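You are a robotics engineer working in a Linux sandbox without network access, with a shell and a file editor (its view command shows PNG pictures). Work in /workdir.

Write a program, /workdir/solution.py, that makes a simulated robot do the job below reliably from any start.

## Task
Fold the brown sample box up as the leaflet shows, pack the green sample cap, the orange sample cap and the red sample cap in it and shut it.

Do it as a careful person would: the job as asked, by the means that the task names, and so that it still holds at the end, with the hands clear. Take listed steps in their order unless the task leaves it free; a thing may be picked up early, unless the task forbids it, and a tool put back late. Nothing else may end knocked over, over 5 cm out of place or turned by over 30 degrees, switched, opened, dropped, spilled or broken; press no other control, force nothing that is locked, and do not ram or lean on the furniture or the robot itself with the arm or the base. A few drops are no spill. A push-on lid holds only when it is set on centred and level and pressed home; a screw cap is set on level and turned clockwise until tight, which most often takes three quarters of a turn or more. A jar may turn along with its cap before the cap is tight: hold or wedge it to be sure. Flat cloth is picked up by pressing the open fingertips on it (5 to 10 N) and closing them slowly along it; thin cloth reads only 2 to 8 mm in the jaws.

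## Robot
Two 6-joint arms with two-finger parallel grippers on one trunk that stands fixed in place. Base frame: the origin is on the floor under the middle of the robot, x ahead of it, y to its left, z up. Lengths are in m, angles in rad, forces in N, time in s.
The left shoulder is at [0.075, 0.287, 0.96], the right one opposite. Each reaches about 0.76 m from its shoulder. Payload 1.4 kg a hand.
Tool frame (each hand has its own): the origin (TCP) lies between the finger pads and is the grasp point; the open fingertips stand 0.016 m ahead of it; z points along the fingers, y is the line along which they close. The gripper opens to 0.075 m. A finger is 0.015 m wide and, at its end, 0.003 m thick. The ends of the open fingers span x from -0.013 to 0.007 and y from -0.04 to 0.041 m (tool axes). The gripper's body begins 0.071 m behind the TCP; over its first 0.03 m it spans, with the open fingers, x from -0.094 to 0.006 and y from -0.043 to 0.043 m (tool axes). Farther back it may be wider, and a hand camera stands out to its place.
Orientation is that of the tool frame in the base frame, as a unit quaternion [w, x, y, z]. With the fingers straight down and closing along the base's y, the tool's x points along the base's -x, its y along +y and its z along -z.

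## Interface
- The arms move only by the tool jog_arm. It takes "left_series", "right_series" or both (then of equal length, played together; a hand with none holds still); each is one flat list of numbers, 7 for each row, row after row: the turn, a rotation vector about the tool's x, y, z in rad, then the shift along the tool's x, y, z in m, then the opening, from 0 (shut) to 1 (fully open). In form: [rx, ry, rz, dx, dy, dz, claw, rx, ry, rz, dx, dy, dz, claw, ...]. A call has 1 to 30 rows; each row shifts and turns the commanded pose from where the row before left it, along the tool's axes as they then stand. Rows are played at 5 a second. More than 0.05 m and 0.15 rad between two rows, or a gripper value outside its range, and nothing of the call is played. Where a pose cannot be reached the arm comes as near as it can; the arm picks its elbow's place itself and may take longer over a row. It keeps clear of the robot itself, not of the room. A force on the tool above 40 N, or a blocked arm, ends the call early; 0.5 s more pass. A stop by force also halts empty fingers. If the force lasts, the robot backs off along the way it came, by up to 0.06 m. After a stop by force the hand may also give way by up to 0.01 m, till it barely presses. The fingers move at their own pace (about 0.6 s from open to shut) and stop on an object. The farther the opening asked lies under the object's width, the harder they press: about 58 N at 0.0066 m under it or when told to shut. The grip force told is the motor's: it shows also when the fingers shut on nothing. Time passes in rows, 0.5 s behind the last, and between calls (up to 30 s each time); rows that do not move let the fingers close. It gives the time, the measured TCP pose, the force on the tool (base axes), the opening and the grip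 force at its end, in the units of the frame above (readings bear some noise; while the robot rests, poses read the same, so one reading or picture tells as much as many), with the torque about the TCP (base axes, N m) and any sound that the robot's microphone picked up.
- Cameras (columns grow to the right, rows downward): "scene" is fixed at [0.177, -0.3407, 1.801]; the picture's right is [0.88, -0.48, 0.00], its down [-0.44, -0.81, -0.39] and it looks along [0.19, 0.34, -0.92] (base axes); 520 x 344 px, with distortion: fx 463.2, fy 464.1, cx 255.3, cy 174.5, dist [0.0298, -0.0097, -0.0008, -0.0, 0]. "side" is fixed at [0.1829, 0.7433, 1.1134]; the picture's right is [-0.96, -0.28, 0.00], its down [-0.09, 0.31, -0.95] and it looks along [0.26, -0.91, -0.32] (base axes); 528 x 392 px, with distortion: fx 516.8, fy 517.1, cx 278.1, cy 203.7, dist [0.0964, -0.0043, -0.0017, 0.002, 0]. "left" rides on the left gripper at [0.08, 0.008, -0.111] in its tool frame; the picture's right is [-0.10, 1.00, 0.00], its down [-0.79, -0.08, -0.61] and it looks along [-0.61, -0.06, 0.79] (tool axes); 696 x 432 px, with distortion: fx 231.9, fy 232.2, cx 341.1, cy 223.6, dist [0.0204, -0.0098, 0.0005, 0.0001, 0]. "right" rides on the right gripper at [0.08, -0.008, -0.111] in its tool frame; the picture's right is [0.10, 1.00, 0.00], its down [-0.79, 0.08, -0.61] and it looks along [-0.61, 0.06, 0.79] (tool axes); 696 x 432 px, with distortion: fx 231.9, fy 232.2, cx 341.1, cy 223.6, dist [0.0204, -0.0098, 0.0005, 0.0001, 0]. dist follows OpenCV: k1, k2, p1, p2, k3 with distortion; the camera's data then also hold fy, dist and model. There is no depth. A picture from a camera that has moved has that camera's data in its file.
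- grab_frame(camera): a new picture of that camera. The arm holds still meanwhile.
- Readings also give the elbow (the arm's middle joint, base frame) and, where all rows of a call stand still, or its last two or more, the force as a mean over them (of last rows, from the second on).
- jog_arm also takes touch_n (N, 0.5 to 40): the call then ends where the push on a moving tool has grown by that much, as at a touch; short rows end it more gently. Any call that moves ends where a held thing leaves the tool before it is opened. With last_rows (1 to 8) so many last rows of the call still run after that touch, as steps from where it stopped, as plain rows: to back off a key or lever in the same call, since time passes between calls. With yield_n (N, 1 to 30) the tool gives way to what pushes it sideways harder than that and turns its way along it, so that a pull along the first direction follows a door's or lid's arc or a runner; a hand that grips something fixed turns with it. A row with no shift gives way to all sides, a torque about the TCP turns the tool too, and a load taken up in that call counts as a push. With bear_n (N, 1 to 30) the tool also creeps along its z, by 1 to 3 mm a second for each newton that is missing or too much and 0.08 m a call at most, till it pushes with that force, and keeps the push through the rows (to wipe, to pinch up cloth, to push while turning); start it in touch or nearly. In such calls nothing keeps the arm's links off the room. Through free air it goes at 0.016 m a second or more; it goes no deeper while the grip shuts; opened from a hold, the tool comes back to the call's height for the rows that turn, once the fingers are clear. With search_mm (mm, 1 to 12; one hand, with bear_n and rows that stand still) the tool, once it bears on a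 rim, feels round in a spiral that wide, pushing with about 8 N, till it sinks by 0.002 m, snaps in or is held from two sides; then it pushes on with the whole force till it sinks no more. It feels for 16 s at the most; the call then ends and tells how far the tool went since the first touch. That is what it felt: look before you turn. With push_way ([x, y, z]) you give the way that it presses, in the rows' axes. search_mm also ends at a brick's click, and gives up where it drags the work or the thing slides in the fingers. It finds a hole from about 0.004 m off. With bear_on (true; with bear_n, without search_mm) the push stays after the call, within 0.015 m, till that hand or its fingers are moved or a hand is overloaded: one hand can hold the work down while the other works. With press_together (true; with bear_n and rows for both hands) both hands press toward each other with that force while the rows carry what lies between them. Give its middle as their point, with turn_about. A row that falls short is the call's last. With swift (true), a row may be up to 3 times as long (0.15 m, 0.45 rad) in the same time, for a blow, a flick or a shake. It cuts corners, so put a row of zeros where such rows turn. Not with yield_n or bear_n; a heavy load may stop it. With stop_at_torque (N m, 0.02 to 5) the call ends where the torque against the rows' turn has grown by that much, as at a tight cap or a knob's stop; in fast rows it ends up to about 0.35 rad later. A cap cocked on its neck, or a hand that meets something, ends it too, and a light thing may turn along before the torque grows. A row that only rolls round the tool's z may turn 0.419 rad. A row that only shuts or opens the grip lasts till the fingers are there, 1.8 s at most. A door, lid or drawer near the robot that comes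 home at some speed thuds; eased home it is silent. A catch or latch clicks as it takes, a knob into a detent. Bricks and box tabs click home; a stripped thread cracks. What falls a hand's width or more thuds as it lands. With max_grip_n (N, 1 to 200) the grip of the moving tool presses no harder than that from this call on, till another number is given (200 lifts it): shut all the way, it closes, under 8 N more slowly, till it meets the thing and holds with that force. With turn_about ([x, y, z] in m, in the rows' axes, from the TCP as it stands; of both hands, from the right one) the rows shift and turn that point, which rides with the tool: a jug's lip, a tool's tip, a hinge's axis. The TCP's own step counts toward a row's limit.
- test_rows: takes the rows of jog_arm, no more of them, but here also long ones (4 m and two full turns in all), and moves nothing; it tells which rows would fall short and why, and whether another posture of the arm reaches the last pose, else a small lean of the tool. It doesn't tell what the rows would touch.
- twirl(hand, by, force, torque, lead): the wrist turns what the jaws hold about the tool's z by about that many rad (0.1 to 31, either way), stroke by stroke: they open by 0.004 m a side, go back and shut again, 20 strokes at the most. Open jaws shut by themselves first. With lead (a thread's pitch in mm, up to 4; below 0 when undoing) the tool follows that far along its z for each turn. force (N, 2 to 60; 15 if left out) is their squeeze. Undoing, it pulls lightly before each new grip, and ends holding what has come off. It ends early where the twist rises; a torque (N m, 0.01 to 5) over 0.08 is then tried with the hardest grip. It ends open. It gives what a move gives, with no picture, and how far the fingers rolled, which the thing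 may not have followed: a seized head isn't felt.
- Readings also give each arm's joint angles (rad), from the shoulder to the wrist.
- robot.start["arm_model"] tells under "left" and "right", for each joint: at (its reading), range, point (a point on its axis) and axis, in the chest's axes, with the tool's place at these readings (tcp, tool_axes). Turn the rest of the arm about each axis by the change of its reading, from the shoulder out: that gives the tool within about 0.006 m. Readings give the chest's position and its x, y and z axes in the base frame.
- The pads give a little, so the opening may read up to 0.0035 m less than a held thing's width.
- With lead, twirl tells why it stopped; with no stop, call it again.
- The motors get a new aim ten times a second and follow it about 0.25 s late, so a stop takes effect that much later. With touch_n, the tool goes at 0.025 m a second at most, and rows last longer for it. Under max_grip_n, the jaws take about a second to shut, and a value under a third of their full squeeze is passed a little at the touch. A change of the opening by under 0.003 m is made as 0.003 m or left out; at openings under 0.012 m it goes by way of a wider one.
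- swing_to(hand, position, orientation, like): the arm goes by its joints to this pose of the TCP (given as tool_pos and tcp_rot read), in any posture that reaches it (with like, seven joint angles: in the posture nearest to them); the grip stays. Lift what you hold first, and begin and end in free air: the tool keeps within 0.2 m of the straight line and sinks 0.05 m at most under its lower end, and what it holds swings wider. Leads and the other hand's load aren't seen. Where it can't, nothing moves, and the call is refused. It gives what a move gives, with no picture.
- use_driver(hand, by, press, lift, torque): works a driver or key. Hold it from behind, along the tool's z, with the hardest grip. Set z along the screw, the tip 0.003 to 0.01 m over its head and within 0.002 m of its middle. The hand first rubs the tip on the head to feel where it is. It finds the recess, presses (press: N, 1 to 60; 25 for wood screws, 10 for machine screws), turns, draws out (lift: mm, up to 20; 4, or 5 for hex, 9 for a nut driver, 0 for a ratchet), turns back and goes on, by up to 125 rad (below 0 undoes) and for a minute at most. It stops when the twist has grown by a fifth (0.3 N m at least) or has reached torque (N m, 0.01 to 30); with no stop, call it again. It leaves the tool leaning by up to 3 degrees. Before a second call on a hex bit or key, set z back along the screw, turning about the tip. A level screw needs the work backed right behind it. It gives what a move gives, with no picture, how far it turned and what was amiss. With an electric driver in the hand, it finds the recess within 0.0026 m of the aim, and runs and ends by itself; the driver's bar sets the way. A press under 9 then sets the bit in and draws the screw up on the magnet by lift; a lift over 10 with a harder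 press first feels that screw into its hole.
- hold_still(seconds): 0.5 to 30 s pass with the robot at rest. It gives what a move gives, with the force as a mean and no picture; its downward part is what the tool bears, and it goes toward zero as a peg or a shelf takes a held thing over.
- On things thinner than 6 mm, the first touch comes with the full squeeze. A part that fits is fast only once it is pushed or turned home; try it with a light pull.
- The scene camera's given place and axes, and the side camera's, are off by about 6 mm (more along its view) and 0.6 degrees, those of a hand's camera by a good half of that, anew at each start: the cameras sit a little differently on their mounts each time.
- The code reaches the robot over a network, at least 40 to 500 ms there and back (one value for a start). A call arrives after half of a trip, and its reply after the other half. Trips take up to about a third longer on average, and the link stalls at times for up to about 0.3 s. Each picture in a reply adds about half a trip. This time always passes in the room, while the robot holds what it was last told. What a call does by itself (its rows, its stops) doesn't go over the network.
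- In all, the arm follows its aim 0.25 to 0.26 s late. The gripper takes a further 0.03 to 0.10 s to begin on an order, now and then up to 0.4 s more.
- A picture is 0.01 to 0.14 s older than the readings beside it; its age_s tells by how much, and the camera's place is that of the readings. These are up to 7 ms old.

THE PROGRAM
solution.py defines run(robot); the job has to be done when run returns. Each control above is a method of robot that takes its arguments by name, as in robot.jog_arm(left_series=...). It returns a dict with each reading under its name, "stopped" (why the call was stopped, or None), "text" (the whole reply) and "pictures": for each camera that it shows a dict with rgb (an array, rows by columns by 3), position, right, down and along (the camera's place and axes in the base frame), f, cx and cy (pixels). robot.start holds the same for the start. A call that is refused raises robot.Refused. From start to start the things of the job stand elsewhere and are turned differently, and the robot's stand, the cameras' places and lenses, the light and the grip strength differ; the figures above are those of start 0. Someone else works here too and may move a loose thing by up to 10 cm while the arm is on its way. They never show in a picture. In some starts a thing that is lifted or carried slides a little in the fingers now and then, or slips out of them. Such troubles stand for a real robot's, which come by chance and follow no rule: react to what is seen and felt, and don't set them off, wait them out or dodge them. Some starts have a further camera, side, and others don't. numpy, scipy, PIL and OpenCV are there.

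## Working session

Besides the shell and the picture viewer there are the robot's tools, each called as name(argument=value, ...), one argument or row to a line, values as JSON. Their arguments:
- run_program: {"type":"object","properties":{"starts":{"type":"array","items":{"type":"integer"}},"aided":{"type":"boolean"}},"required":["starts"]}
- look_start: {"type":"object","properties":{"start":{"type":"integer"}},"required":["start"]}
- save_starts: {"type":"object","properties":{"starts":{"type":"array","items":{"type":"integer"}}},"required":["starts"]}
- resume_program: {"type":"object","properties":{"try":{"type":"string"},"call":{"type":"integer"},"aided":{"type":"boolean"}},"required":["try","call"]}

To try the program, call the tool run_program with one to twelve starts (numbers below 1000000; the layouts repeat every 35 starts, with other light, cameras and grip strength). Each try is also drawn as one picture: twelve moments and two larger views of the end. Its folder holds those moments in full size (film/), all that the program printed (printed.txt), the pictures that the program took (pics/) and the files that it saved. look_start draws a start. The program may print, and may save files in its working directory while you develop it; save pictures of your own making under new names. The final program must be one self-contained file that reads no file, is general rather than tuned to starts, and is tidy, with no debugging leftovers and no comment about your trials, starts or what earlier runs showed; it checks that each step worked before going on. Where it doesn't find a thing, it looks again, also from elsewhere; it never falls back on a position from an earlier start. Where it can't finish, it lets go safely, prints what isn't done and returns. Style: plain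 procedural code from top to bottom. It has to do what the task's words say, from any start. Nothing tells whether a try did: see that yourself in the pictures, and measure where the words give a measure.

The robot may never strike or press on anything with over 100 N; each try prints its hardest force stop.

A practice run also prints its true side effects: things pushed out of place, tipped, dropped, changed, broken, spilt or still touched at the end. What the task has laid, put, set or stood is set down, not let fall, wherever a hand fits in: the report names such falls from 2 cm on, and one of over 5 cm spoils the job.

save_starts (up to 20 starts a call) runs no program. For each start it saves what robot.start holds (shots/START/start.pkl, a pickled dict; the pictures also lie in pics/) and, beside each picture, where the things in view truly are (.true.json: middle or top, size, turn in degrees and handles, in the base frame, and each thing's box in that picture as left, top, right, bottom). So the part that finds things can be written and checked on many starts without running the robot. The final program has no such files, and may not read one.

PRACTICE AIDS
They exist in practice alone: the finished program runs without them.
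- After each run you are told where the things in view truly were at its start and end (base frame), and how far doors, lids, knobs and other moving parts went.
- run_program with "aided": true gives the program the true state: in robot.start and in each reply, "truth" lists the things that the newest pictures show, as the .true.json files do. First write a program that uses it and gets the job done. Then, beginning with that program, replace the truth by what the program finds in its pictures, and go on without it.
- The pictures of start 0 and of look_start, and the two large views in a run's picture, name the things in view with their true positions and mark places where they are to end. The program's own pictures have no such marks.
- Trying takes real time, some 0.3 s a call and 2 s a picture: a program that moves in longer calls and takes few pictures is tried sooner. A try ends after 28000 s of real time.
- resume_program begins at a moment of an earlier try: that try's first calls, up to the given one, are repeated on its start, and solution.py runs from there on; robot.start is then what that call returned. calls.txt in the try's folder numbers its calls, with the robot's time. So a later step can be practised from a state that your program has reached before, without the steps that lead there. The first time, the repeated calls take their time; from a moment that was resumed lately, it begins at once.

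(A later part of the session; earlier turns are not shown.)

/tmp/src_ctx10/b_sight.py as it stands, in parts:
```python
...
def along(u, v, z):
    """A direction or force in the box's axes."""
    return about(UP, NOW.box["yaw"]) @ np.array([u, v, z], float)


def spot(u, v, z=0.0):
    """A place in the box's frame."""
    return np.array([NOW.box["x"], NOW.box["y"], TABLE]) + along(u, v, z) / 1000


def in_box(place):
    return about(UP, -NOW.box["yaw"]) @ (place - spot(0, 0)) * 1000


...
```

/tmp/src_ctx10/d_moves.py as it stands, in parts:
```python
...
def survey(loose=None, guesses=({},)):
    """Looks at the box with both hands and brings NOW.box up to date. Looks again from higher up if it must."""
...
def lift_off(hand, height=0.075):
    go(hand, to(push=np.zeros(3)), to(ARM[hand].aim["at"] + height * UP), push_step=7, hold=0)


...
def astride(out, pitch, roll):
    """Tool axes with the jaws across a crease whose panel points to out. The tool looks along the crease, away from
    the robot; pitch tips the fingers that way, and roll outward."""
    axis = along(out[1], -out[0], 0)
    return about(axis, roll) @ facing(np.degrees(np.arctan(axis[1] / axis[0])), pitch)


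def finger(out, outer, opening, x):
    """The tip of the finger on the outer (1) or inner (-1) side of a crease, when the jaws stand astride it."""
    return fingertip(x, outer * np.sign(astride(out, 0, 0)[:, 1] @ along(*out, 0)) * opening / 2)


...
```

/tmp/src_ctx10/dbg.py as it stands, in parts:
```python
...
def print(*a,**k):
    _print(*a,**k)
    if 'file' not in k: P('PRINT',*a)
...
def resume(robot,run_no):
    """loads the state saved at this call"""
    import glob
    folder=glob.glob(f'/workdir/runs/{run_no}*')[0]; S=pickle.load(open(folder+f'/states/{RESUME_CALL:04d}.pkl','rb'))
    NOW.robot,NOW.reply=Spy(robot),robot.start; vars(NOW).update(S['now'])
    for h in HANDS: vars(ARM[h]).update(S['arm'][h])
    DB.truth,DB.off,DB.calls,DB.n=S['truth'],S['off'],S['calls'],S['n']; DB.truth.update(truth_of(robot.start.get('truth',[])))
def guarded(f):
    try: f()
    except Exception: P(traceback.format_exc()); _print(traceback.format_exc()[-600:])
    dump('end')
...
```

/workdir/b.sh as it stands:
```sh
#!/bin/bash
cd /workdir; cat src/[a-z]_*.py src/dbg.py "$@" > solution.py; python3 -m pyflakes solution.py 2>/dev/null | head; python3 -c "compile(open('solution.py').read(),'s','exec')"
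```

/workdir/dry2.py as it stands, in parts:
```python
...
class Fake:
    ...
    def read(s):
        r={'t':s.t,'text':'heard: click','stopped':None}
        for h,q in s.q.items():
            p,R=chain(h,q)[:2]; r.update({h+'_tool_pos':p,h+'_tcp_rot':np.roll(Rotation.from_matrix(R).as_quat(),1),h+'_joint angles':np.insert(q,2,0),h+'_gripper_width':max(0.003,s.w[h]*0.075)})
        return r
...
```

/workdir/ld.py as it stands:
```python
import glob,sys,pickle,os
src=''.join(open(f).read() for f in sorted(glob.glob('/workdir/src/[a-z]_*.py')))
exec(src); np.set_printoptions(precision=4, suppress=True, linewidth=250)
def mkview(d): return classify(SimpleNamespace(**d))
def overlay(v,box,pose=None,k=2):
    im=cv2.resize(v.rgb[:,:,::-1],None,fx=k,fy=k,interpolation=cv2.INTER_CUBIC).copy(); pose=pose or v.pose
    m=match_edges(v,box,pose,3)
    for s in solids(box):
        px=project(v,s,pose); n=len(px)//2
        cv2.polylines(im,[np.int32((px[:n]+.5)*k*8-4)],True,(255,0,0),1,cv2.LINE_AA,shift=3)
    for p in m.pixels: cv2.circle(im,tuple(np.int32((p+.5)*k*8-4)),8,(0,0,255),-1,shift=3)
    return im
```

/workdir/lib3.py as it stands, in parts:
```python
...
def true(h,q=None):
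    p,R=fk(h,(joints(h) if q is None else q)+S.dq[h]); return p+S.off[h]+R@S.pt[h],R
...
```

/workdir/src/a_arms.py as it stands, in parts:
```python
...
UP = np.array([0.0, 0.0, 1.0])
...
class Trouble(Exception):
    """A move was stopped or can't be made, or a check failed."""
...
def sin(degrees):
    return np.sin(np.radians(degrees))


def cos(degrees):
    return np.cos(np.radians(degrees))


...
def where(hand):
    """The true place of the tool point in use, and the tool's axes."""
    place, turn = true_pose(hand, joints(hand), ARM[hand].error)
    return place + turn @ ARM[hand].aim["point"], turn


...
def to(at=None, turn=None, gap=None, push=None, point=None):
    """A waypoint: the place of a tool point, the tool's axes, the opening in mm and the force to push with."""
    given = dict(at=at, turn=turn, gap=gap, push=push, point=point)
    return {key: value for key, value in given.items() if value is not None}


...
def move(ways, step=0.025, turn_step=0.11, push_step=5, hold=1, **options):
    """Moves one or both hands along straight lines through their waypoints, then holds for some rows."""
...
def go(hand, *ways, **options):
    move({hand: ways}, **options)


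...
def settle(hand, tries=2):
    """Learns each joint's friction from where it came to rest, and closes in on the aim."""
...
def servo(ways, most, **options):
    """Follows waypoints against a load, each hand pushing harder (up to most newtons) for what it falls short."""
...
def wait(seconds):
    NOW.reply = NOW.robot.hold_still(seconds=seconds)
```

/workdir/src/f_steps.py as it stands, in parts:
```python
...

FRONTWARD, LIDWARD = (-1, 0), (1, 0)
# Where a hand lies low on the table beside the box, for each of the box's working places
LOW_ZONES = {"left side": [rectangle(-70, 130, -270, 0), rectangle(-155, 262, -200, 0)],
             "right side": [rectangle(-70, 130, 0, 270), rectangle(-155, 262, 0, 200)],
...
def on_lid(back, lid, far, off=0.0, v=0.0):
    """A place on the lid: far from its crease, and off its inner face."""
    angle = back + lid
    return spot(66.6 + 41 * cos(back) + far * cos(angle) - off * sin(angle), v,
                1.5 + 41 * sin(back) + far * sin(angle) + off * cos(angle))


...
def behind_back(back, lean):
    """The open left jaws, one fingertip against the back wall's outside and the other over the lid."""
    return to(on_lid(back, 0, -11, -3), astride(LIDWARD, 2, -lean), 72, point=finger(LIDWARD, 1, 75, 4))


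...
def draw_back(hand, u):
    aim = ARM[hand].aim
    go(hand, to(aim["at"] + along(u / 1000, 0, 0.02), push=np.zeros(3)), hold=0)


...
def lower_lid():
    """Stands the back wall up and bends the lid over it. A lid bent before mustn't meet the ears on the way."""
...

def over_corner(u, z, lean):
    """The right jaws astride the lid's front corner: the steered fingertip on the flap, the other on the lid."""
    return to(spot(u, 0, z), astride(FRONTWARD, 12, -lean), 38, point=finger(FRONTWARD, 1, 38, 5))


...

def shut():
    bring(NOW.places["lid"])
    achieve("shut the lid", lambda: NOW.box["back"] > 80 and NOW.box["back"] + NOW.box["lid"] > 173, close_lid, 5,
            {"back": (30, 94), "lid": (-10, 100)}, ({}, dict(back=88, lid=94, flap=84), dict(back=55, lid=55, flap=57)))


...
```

```bash
cd /workdir; ls runs | tail -30; cat runs/063*/out.txt | cut -c1-220
```

```text
049_start0
050_start0
051_start0
052_start0
053_start0
054_start0
055_start0
056_start0
057_start0
058_start1
058_start12
058_start29
058_start7
059_start1
059_start12
059_start29
059_start7
060_start0
060_start29
060_start7
061_start1
061_start12
061_start17
062_start1
062_start2
062_start3
062_start4
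062_start8
062_start9
063_start12
come:3           t1609 r[-72 3 114] e[-10 3 -5] w0 F[1 -4 -1] l[313 32 176] e[-0 -1 6] w0 F[-2 -2 1] RS90 LFE90 RFE90 LBE86 RBE87 WT89 IW90 lid1 LF57 RW89 box[-1 -2 0.0]
hover:3          t1612 r[-67 2 50] e[-4 2 -6] w0 F[1 -0 2] RS90 LFE90 RFE90 LBE86 RBE87 WT89 IW90 lid1 LF57 RW89 box[-1 -2 0.0]
hover:4          t1613 r[-63 3 52] e[-1 3 -4] w0 F[0 -1 -2] RS90 LFE90 RFE90 LBE86 RBE87 WT89 IW90 lid1 LF57 RW89 box[-1 -2 0.0]
press:3          t1616 r[-61 -0 44] e[1 -0 -0] w0 F[-0 0 18] RS90 LFE90 RFE90 LBE86 RBE87 WT89 IW90 lid1 LF57 RW89 box[0 -2 0.0]
get_behind:3     t1618 r[-60 -0 43] e[2 -0 -1] w0 F[-4 -0 18] RS90 LFE90 RFE90 LBE86 RBE87 FW91 WT89 IW90 lid1 LF57 RW89 box[0 -2 0.0]
come:3           t1621 l[240 -1 144] e[4 -1 -1] w0 F[-0 -0 2] RS90 LFE90 RFE90 LBE86 RBE87 FW91 WT89 IW90 lid1 LF57 RW89 box[0 -2 0.0]
get_behind:5     t1624 l[178 -4 71] e[3 -4 6] w0 F[2 0 2] RS90 LFE90 RFE90 LBE86 RBE87 FW91 WT89 IW90 lid1 LF57 RW89 box[0 -2 0.1]
push_lid_upright:3 t1627 l[67 -4 111] e[1 -4 2] w0 F[3 4 1] RS90 LFE90 RFE90 LBE86 RBE89 FW91 WT89 IW90 BW88 lid5 LF57 RW89 box[1 -2 0.1]
lower_lid:5      t1629 l[65 -3 114] e[-0 -3 6] w72 F[0 0 2] RS90 LFE90 RFE90 LBE86 RBE89 FW91 WT89 IW90 BW89 lid6 LF57 RW89 box[1 -2 0.1]
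lower_lid:6      t1631 l[52 -0 109] e[2 -0 2] w72 F[5 4 2] RS90 LFE90 RFE90 LBE90 RBE90 FW91 WT89 IW90 BW91 lid14 LF57 RW89 box[1 -2 0.1]
lower_lid:6      t1632 l[37 0 102] e[2 0 2] w72 F[4 3 2] RS90 LFE90 RFE90 LBE90 RBE90 FW91 WT89 IW90 BW91 lid27 LF57 RW89 box[1 -2 0.1]
lower_lid:6      t1634 l[24 0 92] e[1 0 1] w72 F[5 3 2] RS90 LFE90 RFE90 LBE90 RBE90 FW91 WT89 IW90 BW91 lid42 LF57 RW89 box[1 -2 0.1]
lower_lid:6      t1636 l[12 -0 83] e[0 -0 4] w72 F[6 3 3] RS90 LFE90 RFE90 LBE90 RBE90 FW91 WT89 IW90 BW91 lid54 LF57 RW89 box[1 -2 0.1]
lower_lid:11     t1638 l[70 -2 35] e[0 -2 4] w72 F[8 5 4] RS90 LFE90 RFE90 LBE90 RBE90 FW91 WT89 IW90 BW91 lid58 LF57 RW89 box[1 -2 0.1]
lower_lid:11     t1640 l[69 -2 35] e[-0 -2 3] w72 F[7 4 5] RS90 LFE90 RFE90 LBE90 RBE90 FW91 WT89 IW90 BW91 lid59 LF57 RW89 box[1 -2 0.1]
tuck_flap:2      t1641 l[70 -3 32] e[1 -3 0] w72 F[2 3 4] RS90 LFE90 RFE90 LBE90 RBE90 FW91 WT89 IW90 BW91 lid62 LF57 RW89 box[1 -2 0.1]
tuck_flap:3      t1644 r[-110 -11 131] e[-0 -11 6] w0 F[-0 0 -2] RS90 LFE90 RFE90 LBE90 RBE90 WT89 IW90 BW91 lid63 LF57 RW89 box[1 -2 0.1]
tuck_flap:4      t1646 r[-66 1 121] e[2 1 -1] w38 F[-4 5 -1] RS90 LFE90 RFE90 LBE90 RBE90 WT89 IW90 BW91 lid63 LF57 RW89 box[1 -2 0.1]
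tuck_flap:6      t1648 r[-68 0 99] e[-2 0 -1] w38 F[-0 -0 2] RS90 LFE90 RFE90 LBE90 RBE90 WT89 IW90 BW91 lid63 LF57 RW89 box[1 -2 0.1]
tuck_flap:7      t1650 r[-67 -0 99] e[-1 -0 -1] w38 F[-3 3 0] RS90 LFE90 RFE90 LBE90 RBE90 WT89 IW90 BW91 lid63 LF57 RW89 box[1 -2 0.1]
tuck_flap:10     t1651 l[71 -2 30] e[1 -2 -1] w72 F[2 4 3] r[-64 -1 93] e[-0 -1 3] w38 F[3 -4 0] RS90 LFE90 RFE90 LBE90 RBE90 WT89 IW90 BW91 lid64 LF57 RW89 box[1 -2 0.1]
tuck_flap:10     t1653 l[73 -2 29] e[3 -2 -3] w72 F[1 2 2] r[-67 3 82] e[-4 3 3] w38 F[2 -4 0] RS90 LFE90 RFE90 LBE90 RBE90 WT89 IW90 BW91 lid65 RW89 box[1 -2 0.1]
tuck_flap:10     t1654 l[77 0 26] e[7 0 -5] w72 F[1 3 1] r[-63 -0 71] e[-3 -0 1] w38 F[3 -4 0] RS90 LFE90 RFE90 LBE90 RBE90 WT89 IW90 BW90 lid70 RW89 box[6 -4 0.5]
tuck_flap:10     t1656 l[76 0 26] e[7 0 -5] w72 F[2 2 1] r[-62 -1 58] e[-7 -1 -5] w38 F[-1 1 4] RS90 LFE90 RFE90 LBE90 RBE90 WT89 IW90 BW90 lid77 LF60 RW89 box[7 -4 1.0]
tuck_flap:10     t1657 l[77 1 26] e[7 1 -6] w72 F[4 1 1] r[-60 -1 57] e[-5 -1 -5] w38 F[0 -2 2] RS90 LFE90 RFE90 LBE90 RBE90 WT89 IW90 BW89 lid77 LF63 RW89 box[7 -4 1.0]
tuck_flap:10     t1659 l[77 1 26] e[7 1 -6] w72 F[3 0 2] r[-59 0 51] e[-4 0 -3] w38 F[-0 -1 3] RS90 LFE90 RFE90 LBE90 RBE90 WT89 IW90 BW89 lid80 LF66 RW89 box[7 -4 1.0]
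tuck_flap:10     t1660 l[77 2 26] e[7 2 -6] w72 F[2 1 -0] r[-60 -1 49] e[-4 -1 5] w38 F[-2 -1 7] RS90 LFE90 RFE90 LBE90 RBE90 WT89 IW90 BW90 lid80 LF64 RW89 box[7 -4 1.4]
tuck_flap:11     t1662 r[-60 -0 48] e[-4 -0 4] w38 F[-4 -1 8] RS90 LFE90 RFE90 LBE90 RBE90 FW91 WT89 IW90 BW90 lid80 LF64 RW89 box[7 -4 1.4]
close_lid:3      t1665 r[-57 -1 49] e[6 -1 5] w38 F[-4 5 12] RS90 LFE90 RFE90 LBE90 RBE90 WT89 IW90 BW90 lid87 LF22 RW89 box[6 -3 1.4]
draw_back:2      t1675 l[81 -12 64] e[-9 -12 13] w72 F[-2 -3 -0] RS90 LFE90 RFE90 LBE90 RBE90 WT89 IW90 BW90 lid88 LF4 RW89 box[6 -4 1.8]
  !! 1676.8 ['left hand out of reach, approached as far as the arm can: row 2 (row 2: the arm would meet the other arm; short by 0.014 m and 0.017 rad)']
lift_off:1       t1677 l[87 -3 69] e[0 0 0] w72 F[-0 2 -2] RS90 LFE90 RFE90 LBE90 RBE90 WT89 IW90 BW90 lid88 LF4 RW89 box[6 -4 1.8]
Traceback (most recent call last):
  File "solution.py", line 1664, in guarded
    try: f()
         ~^^
  File "solution.py", line 1719, in <lambda>
    if robot.start['t']>100: resume(robot,'061_start12'); guarded(lambda:(close_lid(),survey({"back": (30, 94), "lid": (-10, 100)}, ({}, dict(back=88, lid=94, flap=84), dict(back=55, lid=55, flap=57)))))
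                                                                          ~~~~~~~~~^^
  File "solution.py", line 1517, in close_lid
    lift_off("left")
    ~~~~~~~~^^^^^^^^
  File "solution.py", line 829, in lift_off
    go(hand, to(push=np.zeros(3)), to(ARM[hand].aim["at"] + height * UP), push_step=7, hold=0)
    ~~^^^^^^^^^^^^^^^^^^^^^^^^^^^^^^^^^^^^^^^^^^^^^^^^^^^^^^^^^^^^^^^^^^^^^^^^^^^^^^^^^^^^^^^^
  File "solution.py", line 285, in go
    move({hand: ways}, **options)
    ~~~~^^^^^^^^^^^^^^^^^^^^^^^^^
  File "solution.py", line 281, in move
    play({hand: [target(hand, *pair) for pair in zip(poses[hand], aims[hand])] for hand in ways}, **options)
    ~~~~^^^^^^^^^^^^^^^^^^^^^^^^^^^^^^^^^^^^^^^^^^^^^^^^^^^^^^^^^^^^^^^^^^^^^^^^^^^^^^^^^^^^^^^^^^^^^^^^^^^^
  File "solution.py", line 1596, in play
    try: _play(targets,**kw)
         ~~~~~^^^^^^^^^^^^^^
  File "solution.py", line 258, in play
    raise Trouble(f"a move was cut short ({NOW.reply['stopped']})")
<run_path>.Trouble: a move was cut short (None)

## state 735 t1677 real2544 end
```

```bash
cd /workdir; ls exp; ls runs/057*; cat runs/057*/out.txt 2>/dev/null | cut -c1-220 | tail -50; cat runs/057*/printed.txt | cut -c1-220 | tail -50
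```

```text
e1.py
e10.py
e11.py
e12.py
e13.py
e14.py
e15.py
e16.py
e17.py
e18.py
e19.py
e2.py
e20.py
e21.py
e22.py
e23.py
e24.py
e25.py
e26.py
e27.py
e28.py
e29.py
e3.py
e30.py
e31.py
e32.py
e33.py
e34.py
e35.py
e36.py
e37.py
e4.py
e5.py
e6.py
e7.py
e8.py
e9.py
f1.py
f2.py
f3.py
p1.py
p2.py
p3.py
p4.py
p5.py
p6.py
calls.txt
down.png
film
film.png
lid.png
out.txt
pics
printed.txt
solution.py
tuckr.png
tuckr2.png
box [0.3823 0.004 ] 98.2 FW89 IW91 LBE84 LFE90 LLW90 LF20 RFE90 RLW89 WT88
hold       t905 r[  6.6 -33.9   0.9] e[-1.4  1.1 -2.1] r[-0.4 -0.1 -0. ] w0 g43 F[-2. -2. 18.] FW89 IW92 LBE84 LFE90 LS89 RBE85 RFE90 RS89 WT88 box[-0. -0.] -0.2
before     t913 l[269.3  -6.4   7.1] e[-1.2  3.6  0.1] r[-0.4  0.5 -0.3] w30 g0 F[-0. -2.  0.] FW89 IW92 LBE84 LFE90 LF20 RBE85 RFE90 RS89 WT88 box[ 0. -0.] 0.1
fork       t915 l[250.8  -5.5   3.8] e[-0.7  4.5 -0.7] r[-0.4  0.7 -0.1] w30 g0 F[ 1.  2. -3.] FW89 IW92 LFE90 LF20 RBE85 RFE90 RLW89 RS89 WT88 box[ 0. -0.] 0.1
grip       t917 l[246.7  -8.2  12.4] e[-4.8  1.8  7.9] r[-2.8 -0.1 -0. ] w2 g58 F[-1. -3.  4.] FW89 IW92 LFE90 LF24 RBE85 RFE90 RLW89 RS89 WT88 box[ 0. -0.] 0.1
flap       t921 l[227.1  -9.9  22. ] e[-0.2  0.1  0.3] r[-0.  -0.2 -0.6] w2 g58 F[-3.  2.  1.] FW89 IW92 LLW90 LF99 RBE85 RFE90 RLW89 RS89 WT88 box[ 0. -0.] 0.1
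free       t932 l[266.4  -1.8  62. ] e[ 0.8 -8.9  3. ] r[ 0.3 -2.2  0.9] w30 g0 F[ 2. -0. -1.] FW89 IW92 LBE84 LFE90 LF57 RBE85 RFE90 RS89 WT88 box[ 1. -0.] -0.0
take       t943 l[155.9  97.9  12.5] e[ 3.3  0.9 -2. ] r[ 0.6 -0.3 -0.2] w2 g36 F[ 0. -0.  2.] FW89 IW92 LBE84 LLW89 LF57 RBE85 RFE90 RS89 WT88 box[ 1. -0.] -0.1
sv[0.6 0.4 2.4] t945 l[150.9  97.3  28.9] e[ 2.9  0.3 -3.2] r[ 0.8 -0.1 -0.6] w2 g36 F[ 2. -1. -7.] BW10 FW89 IW92 LBE84 LLW89 LF57 RBE85 RFE90 RS89 WT88 box[ 1. -0.] -0.1
sv[0.4 0.8 3.7] t946 l[143.5  96.6  46.7] e[ 4.2 -0.4 -2.5] r[ 1.1 -0.5 -0.8] w2 g36 F[-1.  1. -5.] BW24 FW89 IW92 LBE84 LLW88 lid-2 LF57 RBE85 RFE90 RS89 WT88 box[ 1. -0.] -0.1
sv[-0.1  1.3  5.3] t948 l[134.   96.9  60.6] e[ 6.9 -0.1 -3.4] r[ 1.3 -0.2 -1. ] w2 g36 F[-2.  3. -7.] BW35 FW89 IW92 LBE84 LLW89 lid-2 LF57 RBE85 RFE90 RS89 WT88 box[1. 0.] 0.1
sv[-0.9  1.3  5.8] t949 l[121.1  98.7  73.8] e[ 9.1  1.7 -2. ] r[ 1.7  0.4 -0.8] w2 g35 F[-1.  4. -7.] BW46 FW89 IW92 LBE85 LLW89 lid-2 LF57 RBE85 RFE90 RS89 WT88 box[-0.  1.] 0.6
back       t959 l[144.8  98.1  42.8] e[ 1.9  1.1 -0.3] r[0.6 0.1 0.2] w2 g36 F[ 1. -4. -2.] BW23 FW89 IW92 LBE84 LLW89 lid-5 LF57 RBE85 RFE90 RS89 WT88 box[0. 1.] 0.8
free       t961 l[156.   88.   91.9] e[-7.9 -9.   3.3] r[-1.3 -2.7  0.3] w30 g0 F[-2. -0. -2.] BW22 FW89 IW92 LFE90 LLW89 lid-2 LF57 RBE85 RFE90 RS89 WT88 box[0. 1.] 0.8
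box [0.3817 0.0044] 99.1 BW22 FW89 IW92 LBE84 LFE90 LLW89 lid-2 LF57 RBE85 RLW89 WT88
hold       t979 r[-63.9   1.5  41.9] e[-1.4  1.5 -2.1] r[-0.9  0.1 -0.4] w0 g43 F[ 0. -3. 18.] BW22 FW89 IW92 LBE84 LFE90 LS89 LF57 RBE85 RFE90 RS89 WT88 box[-0.  0.] -0.0
behind     t985 l[205.1   2.3  17.7] e[ 0.1  2.3 -0.3] r[-0.   0.3 -0.3] w0 g42 F[1. 2. 3.] FW90 IW92 LFE90 LLW89 LS89 lid-2 LF57 RFE90 RLW89 RS89 WT88 box[ 0. -0.] -0.3
A90        t990 l[ 69.1  -1.9 107. ] e[ 1.  -1.9  0.5] r[-0.3 -1.1 -0.2] w0 g43 F[-4.  2. -0.] BW83 FW91 IW92 LFE91 LLW89 lid8 LF57 RBE89 RFE91 RLW89 WT88 box[ 0. -0.] -0.0
open       t991 l[ 64.4  -0.9 108.2] e[-1.4 -0.9  1.7] r[-0.4 -0.8 -0.4] w72 g0 F[-5.  1.  1.] BW88 FW90 IW92 LFE91 LLW89 lid7 LF56 RBE89 RFE91 RLW89 WT88 box[ 0. -0.] -0.0
A108 N1.8  t993 l[ 49.8  -1.4 103.1] e[ 0.9 -1.4  1.2] r[-0.3 -0.8 -0.1] w72 g0 F[-4.  3.  1.] BW91 FW91 IW92 LBE90 LFE91 lid14 LF56 RBE90 RFE91 RLW89 WT88 box[ 1. -0.] -0.1
A124 N2.6  t995 l[35.7 -1.7 96.6] e[ 2.5 -1.7  1.8] r[-0.1 -0.6 -0.2] w72 g0 F[-4.  4.  3.] BW91 FW91 IW92 LBE90 LFE91 lid29 LF56 RBE90 RFE91 RLW89 WT88 box[ 1. -0.] -0.1
A138 N3.1  t996 l[23.1 -1.6 86.6] e[ 1.6 -1.6  1.5] r[-0.1 -0.4 -0.1] w72 g0 F[-4.  4.  2.] BW91 FW91 IW92 LBE90 LFE91 lid44 LF56 RBE90 RFE91 RLW89 WT88 box[ 1. -0.] -0.1
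A147 N3.7  t997 l[16.3 -2.  79.6] e[ 0.9 -2.   2.1] r[-0.4 -0.7  0.1] w72 g0 F[-4.  3.  4.] BW91 FW91 IW92 LBE90 LFE91 lid53 LF56 RBE90 RFE91 RLW89 WT88 box[ 1. -0.] -0.1
A153 N3.7  t1004 l[11.7 -1.5 72.3] e[-0.3 -1.5  0.3] r[ 0.2 -0.5  0. ] w72 g1 F[-4.  2.  3.] BW91 FW89 IW92 LBE90 LFE90 lid61 LF56 RBE90 RFE90 RLW89 WT87 box[0. 0.] 0.0
A153 N3.7  t1005 l[11.4 -1.2 72.3] e[-0.6 -1.2  0.3] r[ 0.2 -0.5 -0.1] w72 g0 F[-4.  3.  3.] BW91 FW89 IW92 LBE90 LFE90 lid61 LF56 RBE90 RFE90 RLW89 WT87 box[0. 0.] 0.0
ready      t1007 l[11.5 -1.4 72.2] e[-0.6 -1.4  0.2] r[ 0.2 -0.5  0.1] w72 g0 F[-3.  3.  3.] r[-87.8  -0.2  70. ] e[ 0.2 -0.2 -0. ] r[ 0.1 -0.  -0.1] w0 g44 F[-3. -3.  0.] BW91 FW89 IW92 LBE90 LFE90 lid61 LF56 RBE90 RFE9
-72        t1010 l[11.1 -1.9 72.3] e[-0.9 -1.9  0.3] r[ 0.2 -0.5  0.1] w72 g0 F[-3.  2.  3.] r[-72.6  -1.2  67.7] e[-0.6 -1.2  1.7] r[ 0.   0.  -0.1] w0 g43 F[-3. -5.  0.] BW91 FW89 IW92 LBE90 LFE90 lid61 LF62 RBE90 RFE9
-67        t1012 l[11.3 -2.1 72.1] e[-0.7 -2.1  0.1] r[ 0.3 -0.6  0.1] w72 g0 F[-3.  4.  5.] r[-68.2  -0.6  63.1] e[-1.2 -0.6  0.1] r[-0.2  0.1  0.1] w0 g43 F[-2. -7.  0.] BW91 FW89 IW92 LBE90 LFE90 lid61 LF72 RBE90 RFE9
-61        t1013 l[11.1 -1.9 72.3] e[-0.9 -1.9  0.3] r[ 0.2 -0.5  0.1] w72 g0 F[-3.  4.  6.] r[-63.7  -0.4  59.3] e[-2.7 -0.4 -0.7] r[-0.3  0.2 -0.1] w0 g43 F[-1. -7. -1.] BW91 FW89 IW92 LBE90 LFE90 lid61 LF82 RBE90 RFE9
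-56        t1014 l[11.  -1.8 72.4] e[-1.  -1.8  0.4] r[ 0.2 -0.5  0. ] w72 g0 F[-3.  4.  6.] r[-57.2  -0.6  56.9] e[-1.2 -0.6 -1.1] r[ 0.1  0.2 -0.1] w0 g43 F[-1. -8. -1.] BW91 FW89 IW92 LBE90 LFE90 lid61 LF94 RBE90 RFE9
-54        t1016 l[11.5 -1.8 72.3] e[-0.5 -1.8  0.3] r[ 0.2 -0.4  0.1] w72 g0 F[-3.  5.  6.] r[-54.5  -0.2  56.5] e[-0.5 -0.2 -0.5] r[0.3 0.1 0.3] w0 g42 F[-2. -8. -1.] BW91 FW89 IW92 LBE90 LFE90 lid61 LF98 RBE90 RFE90 R
F5         t1018 l[12.4 -2.5 71.4] e[ 0.3 -2.5 -0.6] r[ 0.6 -0.5  0.3] w72 g0 F[-3.  4.  6.] r[-54.4   0.1  53.4] e[-0.4  0.1  0.4] r[0.1 0.3 0.1] w0 g43 F[ 0. -7.  2.] BW89 FW89 IW92 LBE89 LFE90 lid64 LF97 RBE89 RFE90 R
F9         t1020 l[13.8 -1.9 69. ] e[ 1.7 -1.9 -3. ] r[ 1.2 -0.3  0.4] w72 g0 F[-2.  5.  7.] r[-54.5   0.5  50.4] e[-0.5  0.5  0.4] r[ 0.3  0.1 -0. ] w0 g43 F[ 2. -6.  1.] BW87 FW89 IW92 LBE89 LFE90 lid67 LF95 RBE89 RFE9
F13        t1021 l[15.1 -1.7 65.4] e[ 3.1 -1.7 -6.6] r[ 1.8 -0.2  0.4] w72 g0 F[-2.  5. 10.] r[-53.8   1.   47. ] e[ 0.2  1.  -1. ] r[0.3 0.2 0.1] w0 g43 F[ 2. -5. -0.] BW84 FW89 IW92 LBE89 LFE90 lid73 LF94 RBE89 RFE90 R
F16        t1023 l[14.3 -1.9 62.4] e[ 2.2 -1.9 -9.6] r[ 2.1 -0.4  0.3] w73 g1 F[-1.  5. 10.] r[-53.3   1.4  45.3] e[ 0.7  1.4 -1.7] r[ 0.3  0.2 -0.1] w0 g42 F[ 2. -5.  1.] BW84 FW89 IW92 LBE89 LFE90 lid76 LF93 RBE89 RFE9
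F19        t1024 l[14.2 -1.1 61.5] e[  2.1  -1.1 -10.5] r[ 2.2 -0.3  0.2] w73 g1 F[-2.  6. 13.] r[-52.3   1.3  45.5] e[ 1.7  1.3 -1.5] r[0.4 0.2 0. ] w0 g43 F[ 1. -6. -0.] BW84 FW89 IW92 LBE89 LFE90 lid76 LF93 RBE89 RFE9
F22        t1026 l[14.2 -1.5 61. ] e[  2.2  -1.5 -11. ] r[ 2.3 -0.4  0.3] w73 g1 F[-2.  7. 17.] r[-52.5   1.6  44.7] e[ 1.5  1.6 -2.3] r[0.3 0.2 0. ] w0 g43 F[ 1. -7.  1.] BW84 FW89 IW92 LBE89 LFE90 lid76 LF93 RBE89 RFE9
F25        t1027 l[15.8  2.6 39.3] e[  3.8   2.6 -32.6] r[ 5.4 -0.3  0.2] w73 g2 F[-1.  5. 14.] r[-32.6   1.6  47.9] e[21.4  1.6  0.9] r[ 3.5 -0.1  1.9] w0 g43 F[-0. -5.  1.] BW88 FW89 IW92 LBE89 LFE90 lid95 LF84 RBE89 R
in         t1030 l[14.5  2.1 39.5] e[ 9.7  2.1 -8.8] r[2.7 0.5 0.3] w72 g1 F[-5.  4.  9.] r[-69.6  -4.9  59.6] e[ 8.4 -4.9  3.6] r[ 2.1 -0.6  0.8] w0 g43 F[ 3.  3. -1.] BW88 FW89 IW92 LBE89 LFE90 lid95 LF85 RBE89 RFE90 R
down       t1035 l[13.8  1.8 39.3] e[ 9.2  1.8 -4.7] r[ 1.6  0.8 -0.3] w73 g1 F[-4.  4. 10.] BW90 FW89 IW92 LBE90 LLW89 lid94 LF86 RBE90 RLW88 RS90 WT87 box[7. 3.] -1.8
free       t1048 l[ 8.4 -3.7 54.2] e[-0.2 -3.7  0.2] r[ 0.3 -0.9 -0.2] w72 g0 F[ 3. -2. -2.] BW87 FW89 IW92 LBE89 LLW89 lid96 LF83 RBE89 RLW88 RS90 WT87 box[4. 3.] -1.3
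free       t1050 l[ 28.1  -1.7 124.3] e[-0.5 -1.7  0.3] r[-0.  -0.4 -0.1] w72 g0 F[-0. -0. -2.] BW87 IW92 LBE89 LLW89 LS90 lid96 LF83 RBE89 RLW88 RS90 WT87 box[4. 3.] -1.4
box [0.3781 0.0081] 97.6 BW87 FW89 IW92 LBE89 LFE90 LS90 LF83 RBE89 RFE90 WT87
box [0.3781 0.0081] 97.6 BW87 FW89 IW92 LBE89 LFE90 LS90 LF83 RBE89 RFE90 WT87
```

```bash
cd /workdir; cat exp/e37.py | head -70; grep -n "def truth_of" -A3 src/dbg.py | head -3; python3 - <<'E'
import json,glob
f=glob.glob('shots/12/pics/*scene*.true.json')[0]
T=json.load(open(f))
T=T if isinstance(T,list) else T.get('things',T)
for t in T[:8]: print(json.dumps(t)[:330])
E
```

```text
def run(robot):
    resume(robot)
    if A('front wall')<85 and 'DRY' not in globals(): return
    for i in range(5):
        if A('lid flap')>=17: break
        pinch('left',(230.5,0),(1,0),32,-90,0); home('left'); rebox()
    hold('right',8,-35,L(-90,33,0),N=15); flaplid('left'); winglift('left'); unhold('right'); home('left','right'); rebox(); holdtop('right'); shut()
11:def truth_of(T):
12-    A=[];Bb=[];d={}
13-    for t in T:
{"name": "brown sample box", "centre": [0.417, 0.109, 0.741], "size": [0.203, 0.133, 0.003], "yaw": -107.0, "tilt": 0, "foot_top_z": [0.74, 0.743], "box": [198, 155, 285, 245]}
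{"name": "sample cap", "centre": [0.418, 0.438, 0.753], "size": [0.058, 0.058, 0.026], "yaw": -21.0, "tilt": 0, "foot_top_z": [0.74, 0.766], "box": [338, 255, 364, 280]}
{"name": "brown sample box inside", "top": [0.419, 0.109, 0.743], "size": [0.176, 0.096], "yaw": -107.0}
{"name": "sample cap", "centre": [0.362, -0.093, 0.753], "size": [0.058, 0.058, 0.026], "yaw": 27.0, "tilt": 0, "foot_top_z": [0.74, 0.766], "box": [177, 130, 200, 153]}
{"name": "sample cap", "centre": [0.46, -0.112, 0.753], "size": [0.058, 0.058, 0.026], "yaw": -33.0, "tilt": 0, "foot_top_z": [0.74, 0.766], "box": [150, 157, 174, 179]}
{"name": "brown sample box right side", "centre": [0.381, -0.007, 0.741], "moves": "turns", "axis": [-0.95, 0.3, 0.0], "pivot": [0.387, 0.013, 0.741], "now": 0.0, "shut_open": [90.0, 0.0], "box": [189, 145, 235, 186]}
{"name": "brown sample box right front ear", "centre": [0.296, 0.019, 0.741], "handles": [[0.279, 0.029, 0.741]], "moves": "turns", "axis": [0.3, 0.95, 0.0], "pivot": [0.32, 0.011, 0.741], "now": 0.0, "shut_open": [90.0, 0.0], "box": [226, 136, 249, 155]}
{"name": "brown sample box right back ear", "centre": [0.464, -0.033, 0.741], "handles": [[0.481, -0.034, 0.741]], "moves": "turns", "axis": [-0.3, -0.95, 0.0], "pivot": [0.441, -0.027, 0.741], "now": 0.0, "shut_open": [90.0, 0.0], "box": [177, 175, 198, 196]}
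```

```bash
cd /workdir; grep -n "def shut" -A32 runs/057_start0/solution.py | cut -c1-230 | tail -45
```

```text
387:def shut(hl='left',hr='right'):
388-    use(hl,0,4); Ra=vwp(25,80,0,62,psi=20)[1]
389-    travel({hl:(B(285,0,90),Ra,0)},hold=0,max_grip_n=200); path({hl:[(B(265,0,25),),(B(205,0,18),)]},hold=1,step=0.015); st('behind',hl)
390-    path({hl:[vwp(a,np.interp(a,[20,75],[90,64]),0,np.interp(a,[30,90],[62,50]),F=1,psi=15-a/7) for a in (20,35,45,60,75,90)]},hold=1,step=0.015); st('A90',hl)
391-    path({hl:[vwp(92,64,72,45)]},hold=3); st('open',hl); N=1.5
392-    def step(a,lean):
393-        nonlocal N
394-        w=vwp(a,62,72,lean,F=N); path({hl:[w]},hold=1,step=0.012); N=np.clip(N+0.25e3*(w[0]-true(hl)[0])@V(*dr(a+90)),0,4); st(f'A{a} N{N:.1f}',hl)
395-    for a,l in ((108,40),(124,36),(138,34),(147,33)): step(a,l)
396-    go(hr,F=0,hold=0); go(hr,B(-115,0,75),hold=0); use(hr,0,3); R=frame((-1,0),32,-90)[1](-3); go(hr,B(-100,0,72),R,hold=0)
397-    for a in (153,153): step(a,33)
398-    go(hr,B(-88,0,70),hold=3); settle(hr,n=1); st('ready',hl,hr)
399-    go(hr,B(-78,0,69),hold=1)
400-    for u,z,Fu in ((-72,66,1.5),(-67,63,3),(-61,60,4),(-56,58,4.5),(-54,57,5)):
401-        go(hr,B(u,0,z),F=V(Fu,0,0.5),step=0.008,hold=2); st(f'{u}',hl,hr)
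402-    snap(hr,'tuckr')
403-    for Fd,z in ((5,53),(9,50),(13,48),(16,47),(19,47),(22,47),(25,47),(28,47)):
404-        path({hl:[(None,None,None,V(-0.4*Fd,0,-0.92*Fd))],hr:[(B(-54,0,z),R,0,V(5,0,0))]},step=0.008,hold=2); st(f'F{Fd}',hl,hr)
405-        if inB(true(hl)[0])[2]<54: break
406-    snap(hr,'tuckr2')
407-    path({hl:[vwp(176,62,72,30,F=8)],hr:[(B(-78,0,56),None,None,0)]},step=0.008,hold=2); st('in',hl,hr)
408-    go(hr,B(-110,0,110),hold=0); home(hr)
409-    path({hl:[vwp(180,62,72,22,F=10)]},step=0.008,hold=2,fstep=2.5); st('down',hl); snap('side','down'); S.r=S.robot.hold_still(seconds=8)
410-    go(hl,F=0); go(hl,S.aim[hl][0]+V(0.004,0,0.01),hold=3); st('free',hl); go(hl,S.aim[hl][0]+V(0.02,0,0.07),hold=3); st('free',hl); home(hl); rebox(); S.r=S.robot.hold_still(seconds=20); rebox()
411-def run(robot):
412-    resume(robot)
413-    if A('front wall')<85 and 'DRY' not in globals(): return
414-    for i in range(5):
415-        if A('lid flap')>=17: break
416-        pinch('left',(230.5,0),(1,0),32,-90,0); home('left'); rebox()
417-    hold('right',8,-35,L(-90,33,0),N=15); flaplid('left'); winglift('left'); unhold('right'); home('left','right'); rebox(); holdtop('right'); shut()
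```

```bash
cd /workdir; python3 - <<'E'
import re
s=open('src/f_steps.py').read()
a=s.index('def over_corner'); b=s.index('def shut():')
new='''def over_corner(lid, flap, force=0.0):
    """The right jaws astride the lid's front corner: the steered fingertip on the flap, the other over the lid."""
    at = on_lid(90, lid, 123 + 22 * cos(flap) + 1.5 * sin(flap), 22 * sin(flap) - 1.5 * cos(flap))
    return to(at + along(FLEX * force, 0, 0), astride(FRONTWARD, 12, 49 - lid), 38, along(force, 0, -force / 2),
              finger(FRONTWARD, 1, 38, 5))


def backstop(force):
    return to(behind_back(90, 35)["at"] - along(FLEX * force, 0, 0), push=along(-force, 0, 0))


def tuck_flap():
    """Bends the flap in, a little farther each time, until it goes down behind the front wall."""
    go("right", to(push=np.zeros(3)), to(spot(-80, 0, 62)), to(spot(-115, 0, 80)), to(spot(-110, 0, 125)), hold=0)
    go("right", over_corner(56, 20), over_corner(61, 35), hold=3)
    settle("right", tries=1)
    path = ((63, 45, 0), (64, 57, 1), (65, 70, 2.5), (66, 85, 4.5), (68, 94, 6))
    move({"left": [backstop(max(2, force)) for *_, force in path], "right": [over_corner(*step) for step in path]}, step=0.005)
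    for flap in range(96, 125, 4):
        above, below = (over_corner(lid, flap, 6.5) for lid in (70, 78))
        del above["push"], below["push"]
        servo({"left": [to()] * 2, "right": [above] * 2}, 11, step=0.005, hold=2)
        go("right", below, step=0.005, hold=3)
        short = in_box(where("right")[0]) - in_box(below["at"])
        if short[2] < 4 and short[0] > -4:
            return
    raise Trouble("the flap doesn't get past the front wall")


def close_lid():
    lower_lid()
    tuck_flap()
    level = astride(FRONTWARD, 12, 3)
    move({"left": [backstop(4), backstop(3)],
          "right": [to(spot(-61, 0, 60), level, push=along(1, 0, -3)), to(spot(-63, 0, 44.5), push=-9 * UP)]}, step=0.006, hold=2)
    wait(8)
    draw_back("left", 60)
    lift_off("right")


'''
s=s[:a]+new+s[b:]
s=s.replace('FRONTWARD, LIDWARD = (-1, 0), (1, 0)\n','FRONTWARD, LIDWARD = (-1, 0), (1, 0)\nFLEX = 0.0005  # how far a fingertip gives sideways, unseen by the joints, for each newton\n')
open('src/f_steps.py','w').write(s)
E
cat > exp/f4.py <<'E'

RESUME_CALL=703
LIDQ=({"back": (30, 94), "lid": (-10, 100)}, ({}, dict(back=88, lid=94, flap=84), dict(back=55, lid=55, flap=57)))
def run(robot):
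    resume(robot,'061_start12'); guarded(lambda:(close_lid(),survey(*LIDQ),wait(20),survey(*LIDQ)))
E
./b.sh exp/f4.py; cat d2.sh; sed -n 1,60p dry2.py
```

```text
#!/bin/bash
cd /workdir; (python3 dry2.py $(seq 0 17) > v/d1.txt 2>&1 &  python3 dry2.py $(seq 18 34) > v/d2.txt 2>&1; wait); cat v/d1.txt v/d2.txt
"dry run with an ideal robot: reach and clearances.  dry2.py [-v] layouts"
import sys
exec(open('ld.py').read())
MAPS=pickle.load(open('maps.pkl','rb'))
def spheres(h,q,w):
    p,R,O,A=chain(h,q); L=[(x,y,-90,22) for x in(-75,-44,-13) for y in(-24,24)]+[(88,0,-111,32),(40,0,-115,12),(-44,0,-130,35),(-44,0,-166,40)]
    L+=[(x,s*(w/2+t),z,r) for s in(1,-1) for x,t,z,r in((-2,0,4,8),(-10,0,-18,14),(-22,-4,-48,22))]
    L=np.array(L)/1e3; C=list(p+L[:,:3]@R.T); r=list(L[:,3])
    for t in np.linspace(0,1,6): C.append(O[3]+(O[2]-O[3])*t); r.append(0.04)
    K=np.vstack([p+np.array(((-20,0,-45),(-80,0,-86),(-10,0,-86),(80,0,-111),(-44,0,-120),(-44,0,-166)))/1e3@R.T,O[3]])
    return np.array(C),np.array(r),K
RB=np.array([44,51,35,28,40,45,45])/1e3; RA=np.array([25,23,22,0,54,67,45])/1e3
def body(k): return (np.linalg.norm(np.maximum(np.c_[k[:,0]-0.154,np.abs(k[:,1])-0.373,k[:,2]-0.842],0),axis=1)-RB).min()
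def wedge(C,foot,y0,y1,xs):
    "distance to an A-frame: foot x, half width xs, y range, 0.26 high"
    dx=np.abs(C[:,0]-foot-xs); z=C[:,2]-TABLE; n=np.array([0.26,xs])/np.hypot(0.26,xs)
    d=np.where(z>0.26,np.hypot(dx,z-0.26),(dx-xs)*n[0]+z*n[1]); dy=np.maximum(np.maximum(y0-C[:,1],C[:,1]-y1),0)
    return np.where(dy>0,np.hypot(np.maximum(d,0),dy),d)
def caller():
    f=sys._getframe(1); L=[]
    while f.f_code.co_name!='run':
        if f.f_code.co_name not in ('play','move','go','travel','servo','settle','<lambda>','jog_arm','achieve','act'): L.append(f.f_code.co_name)
        f=f.f_back
    return '<'.join(L[:4])
def step():
    f=sys._getframe(1)
    while f.f_back.f_code.co_name!='run': f=f.f_back
    return f.f_code.co_name
QUE={h:[] for h in HANDS}; _target=target
def target(h,q,aim): QUE[h].append(q); return _target(h,q,aim)
JOINT_PLAY=JOINT_PLAY*0
class Fake:
    class Refused(Exception): pass
    def __init__(s):
        s.q={h:inverse(h,np.array([0.29,SIDE[h]*0.29,0.93]),facing(0)) for h in HANDS}; s.c={h:chain(h,q)[:2] for h,q in s.q.items()}; s.w={h:1 for h in s.q}; s.t=0; s.start=s.read(); s.worst={}; s.qc=dict(s.q); s.pics=0; s.calls=0; s.T={}
    def read(s):
        r={'t':s.t,'text':'heard: click','stopped':None}
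        for h,q in s.q.items():
            p,R=chain(h,q)[:2]; r.update({h+'_tool_pos':p,h+'_tcp_rot':np.roll(Rotation.from_matrix(R).as_quat(),1),h+'_joint angles':np.insert(q,2,0),h+'_gripper_width':max(0.003,s.w[h]*0.075)})
        return r
    def jog_arm(s,**kw):
        rows={h:np.reshape(kw[h+'_series'],(-1,7)) for h in s.q if h+'_series' in kw}; who=caller()
        for i in range(len(next(iter(rows.values())))):
            s.t+=0.2
            for h,r in rows.items():
                p,R=s.c[h]; s.c[h]=(p+R@r[i,3:6],R@rot(r[i,:3])); s.w[h]=r[i,6]; qc=inverse(h,*s.c[h]); s.qc[h]=qc; s.q[h]=QUE[h].pop(0)
            (A,a,_),(B,b,_)=[spheres(h,s.q[h]+sag(h,s.q[h]),s.w[h]*75) for h in s.q]; KA,KB=[spheres(h,s.qc[h],0)[2] for h in s.q]
            m={'arms':min((np.linalg.norm(A[:,None]-B,axis=2)-a[:,None]-b).min(),(np.linalg.norm(KA[:,None]-KB,axis=2)-RA[:,None]-RA).min())-0.012,'plate':min(body(KA),body(KB))}
            C=np.vstack([A,B]); r=np.r_[a,b]; hi=np.r_[0:10,22:32]
            m['table']=(C[hi,2]-TABLE-r[hi]).min()+0.005
            m['leafL']=(wedge(C,s.xe+0.2,s.ye+0.785,2,0.1)-r).min(); m['leafB']=(wedge(C,s.foot,-0.3,0.15,0.1)-r).min()
            if 'cap' not in who: m['caps']=min((np.hypot(np.maximum(np.linalg.norm(C[:,:2]-p,axis=1)-0.029,0),np.maximum(C[:,2]-TABLE-0.026,0))-r).min() for p in NOW.caps.values()) if NOW.caps else 1
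            S=[x for x in solids(NOW.box) if x[:,2].max()>TABLE+0.015]
            if S:
                Pp=np.vstack([np.linspace(x[j],x[(j+1)%len(x)],8) for x in S for j in range(len(x))]); hb=np.r_[0:10,16:32,38:44]
                m['box']=(np.linalg.norm(C[hb,None]-Pp,axis=2)-r[hb,None]).min()
            for k,v in m.items(): s.worst[who,k]=min(s.worst.get((who,k),(1,'')),(v,' '.join(h[0]+str(np.round(ARM[h].aim['at']*100).astype(int)) for h in rows)))
        s.t+=0.8; s.calls+=1; s.T[who.split('<')[-1] if 0 else step()]=s.t; return s.read()
    def hold_still(s,seconds): s.t+=seconds; return s.read()
def one(n):
```

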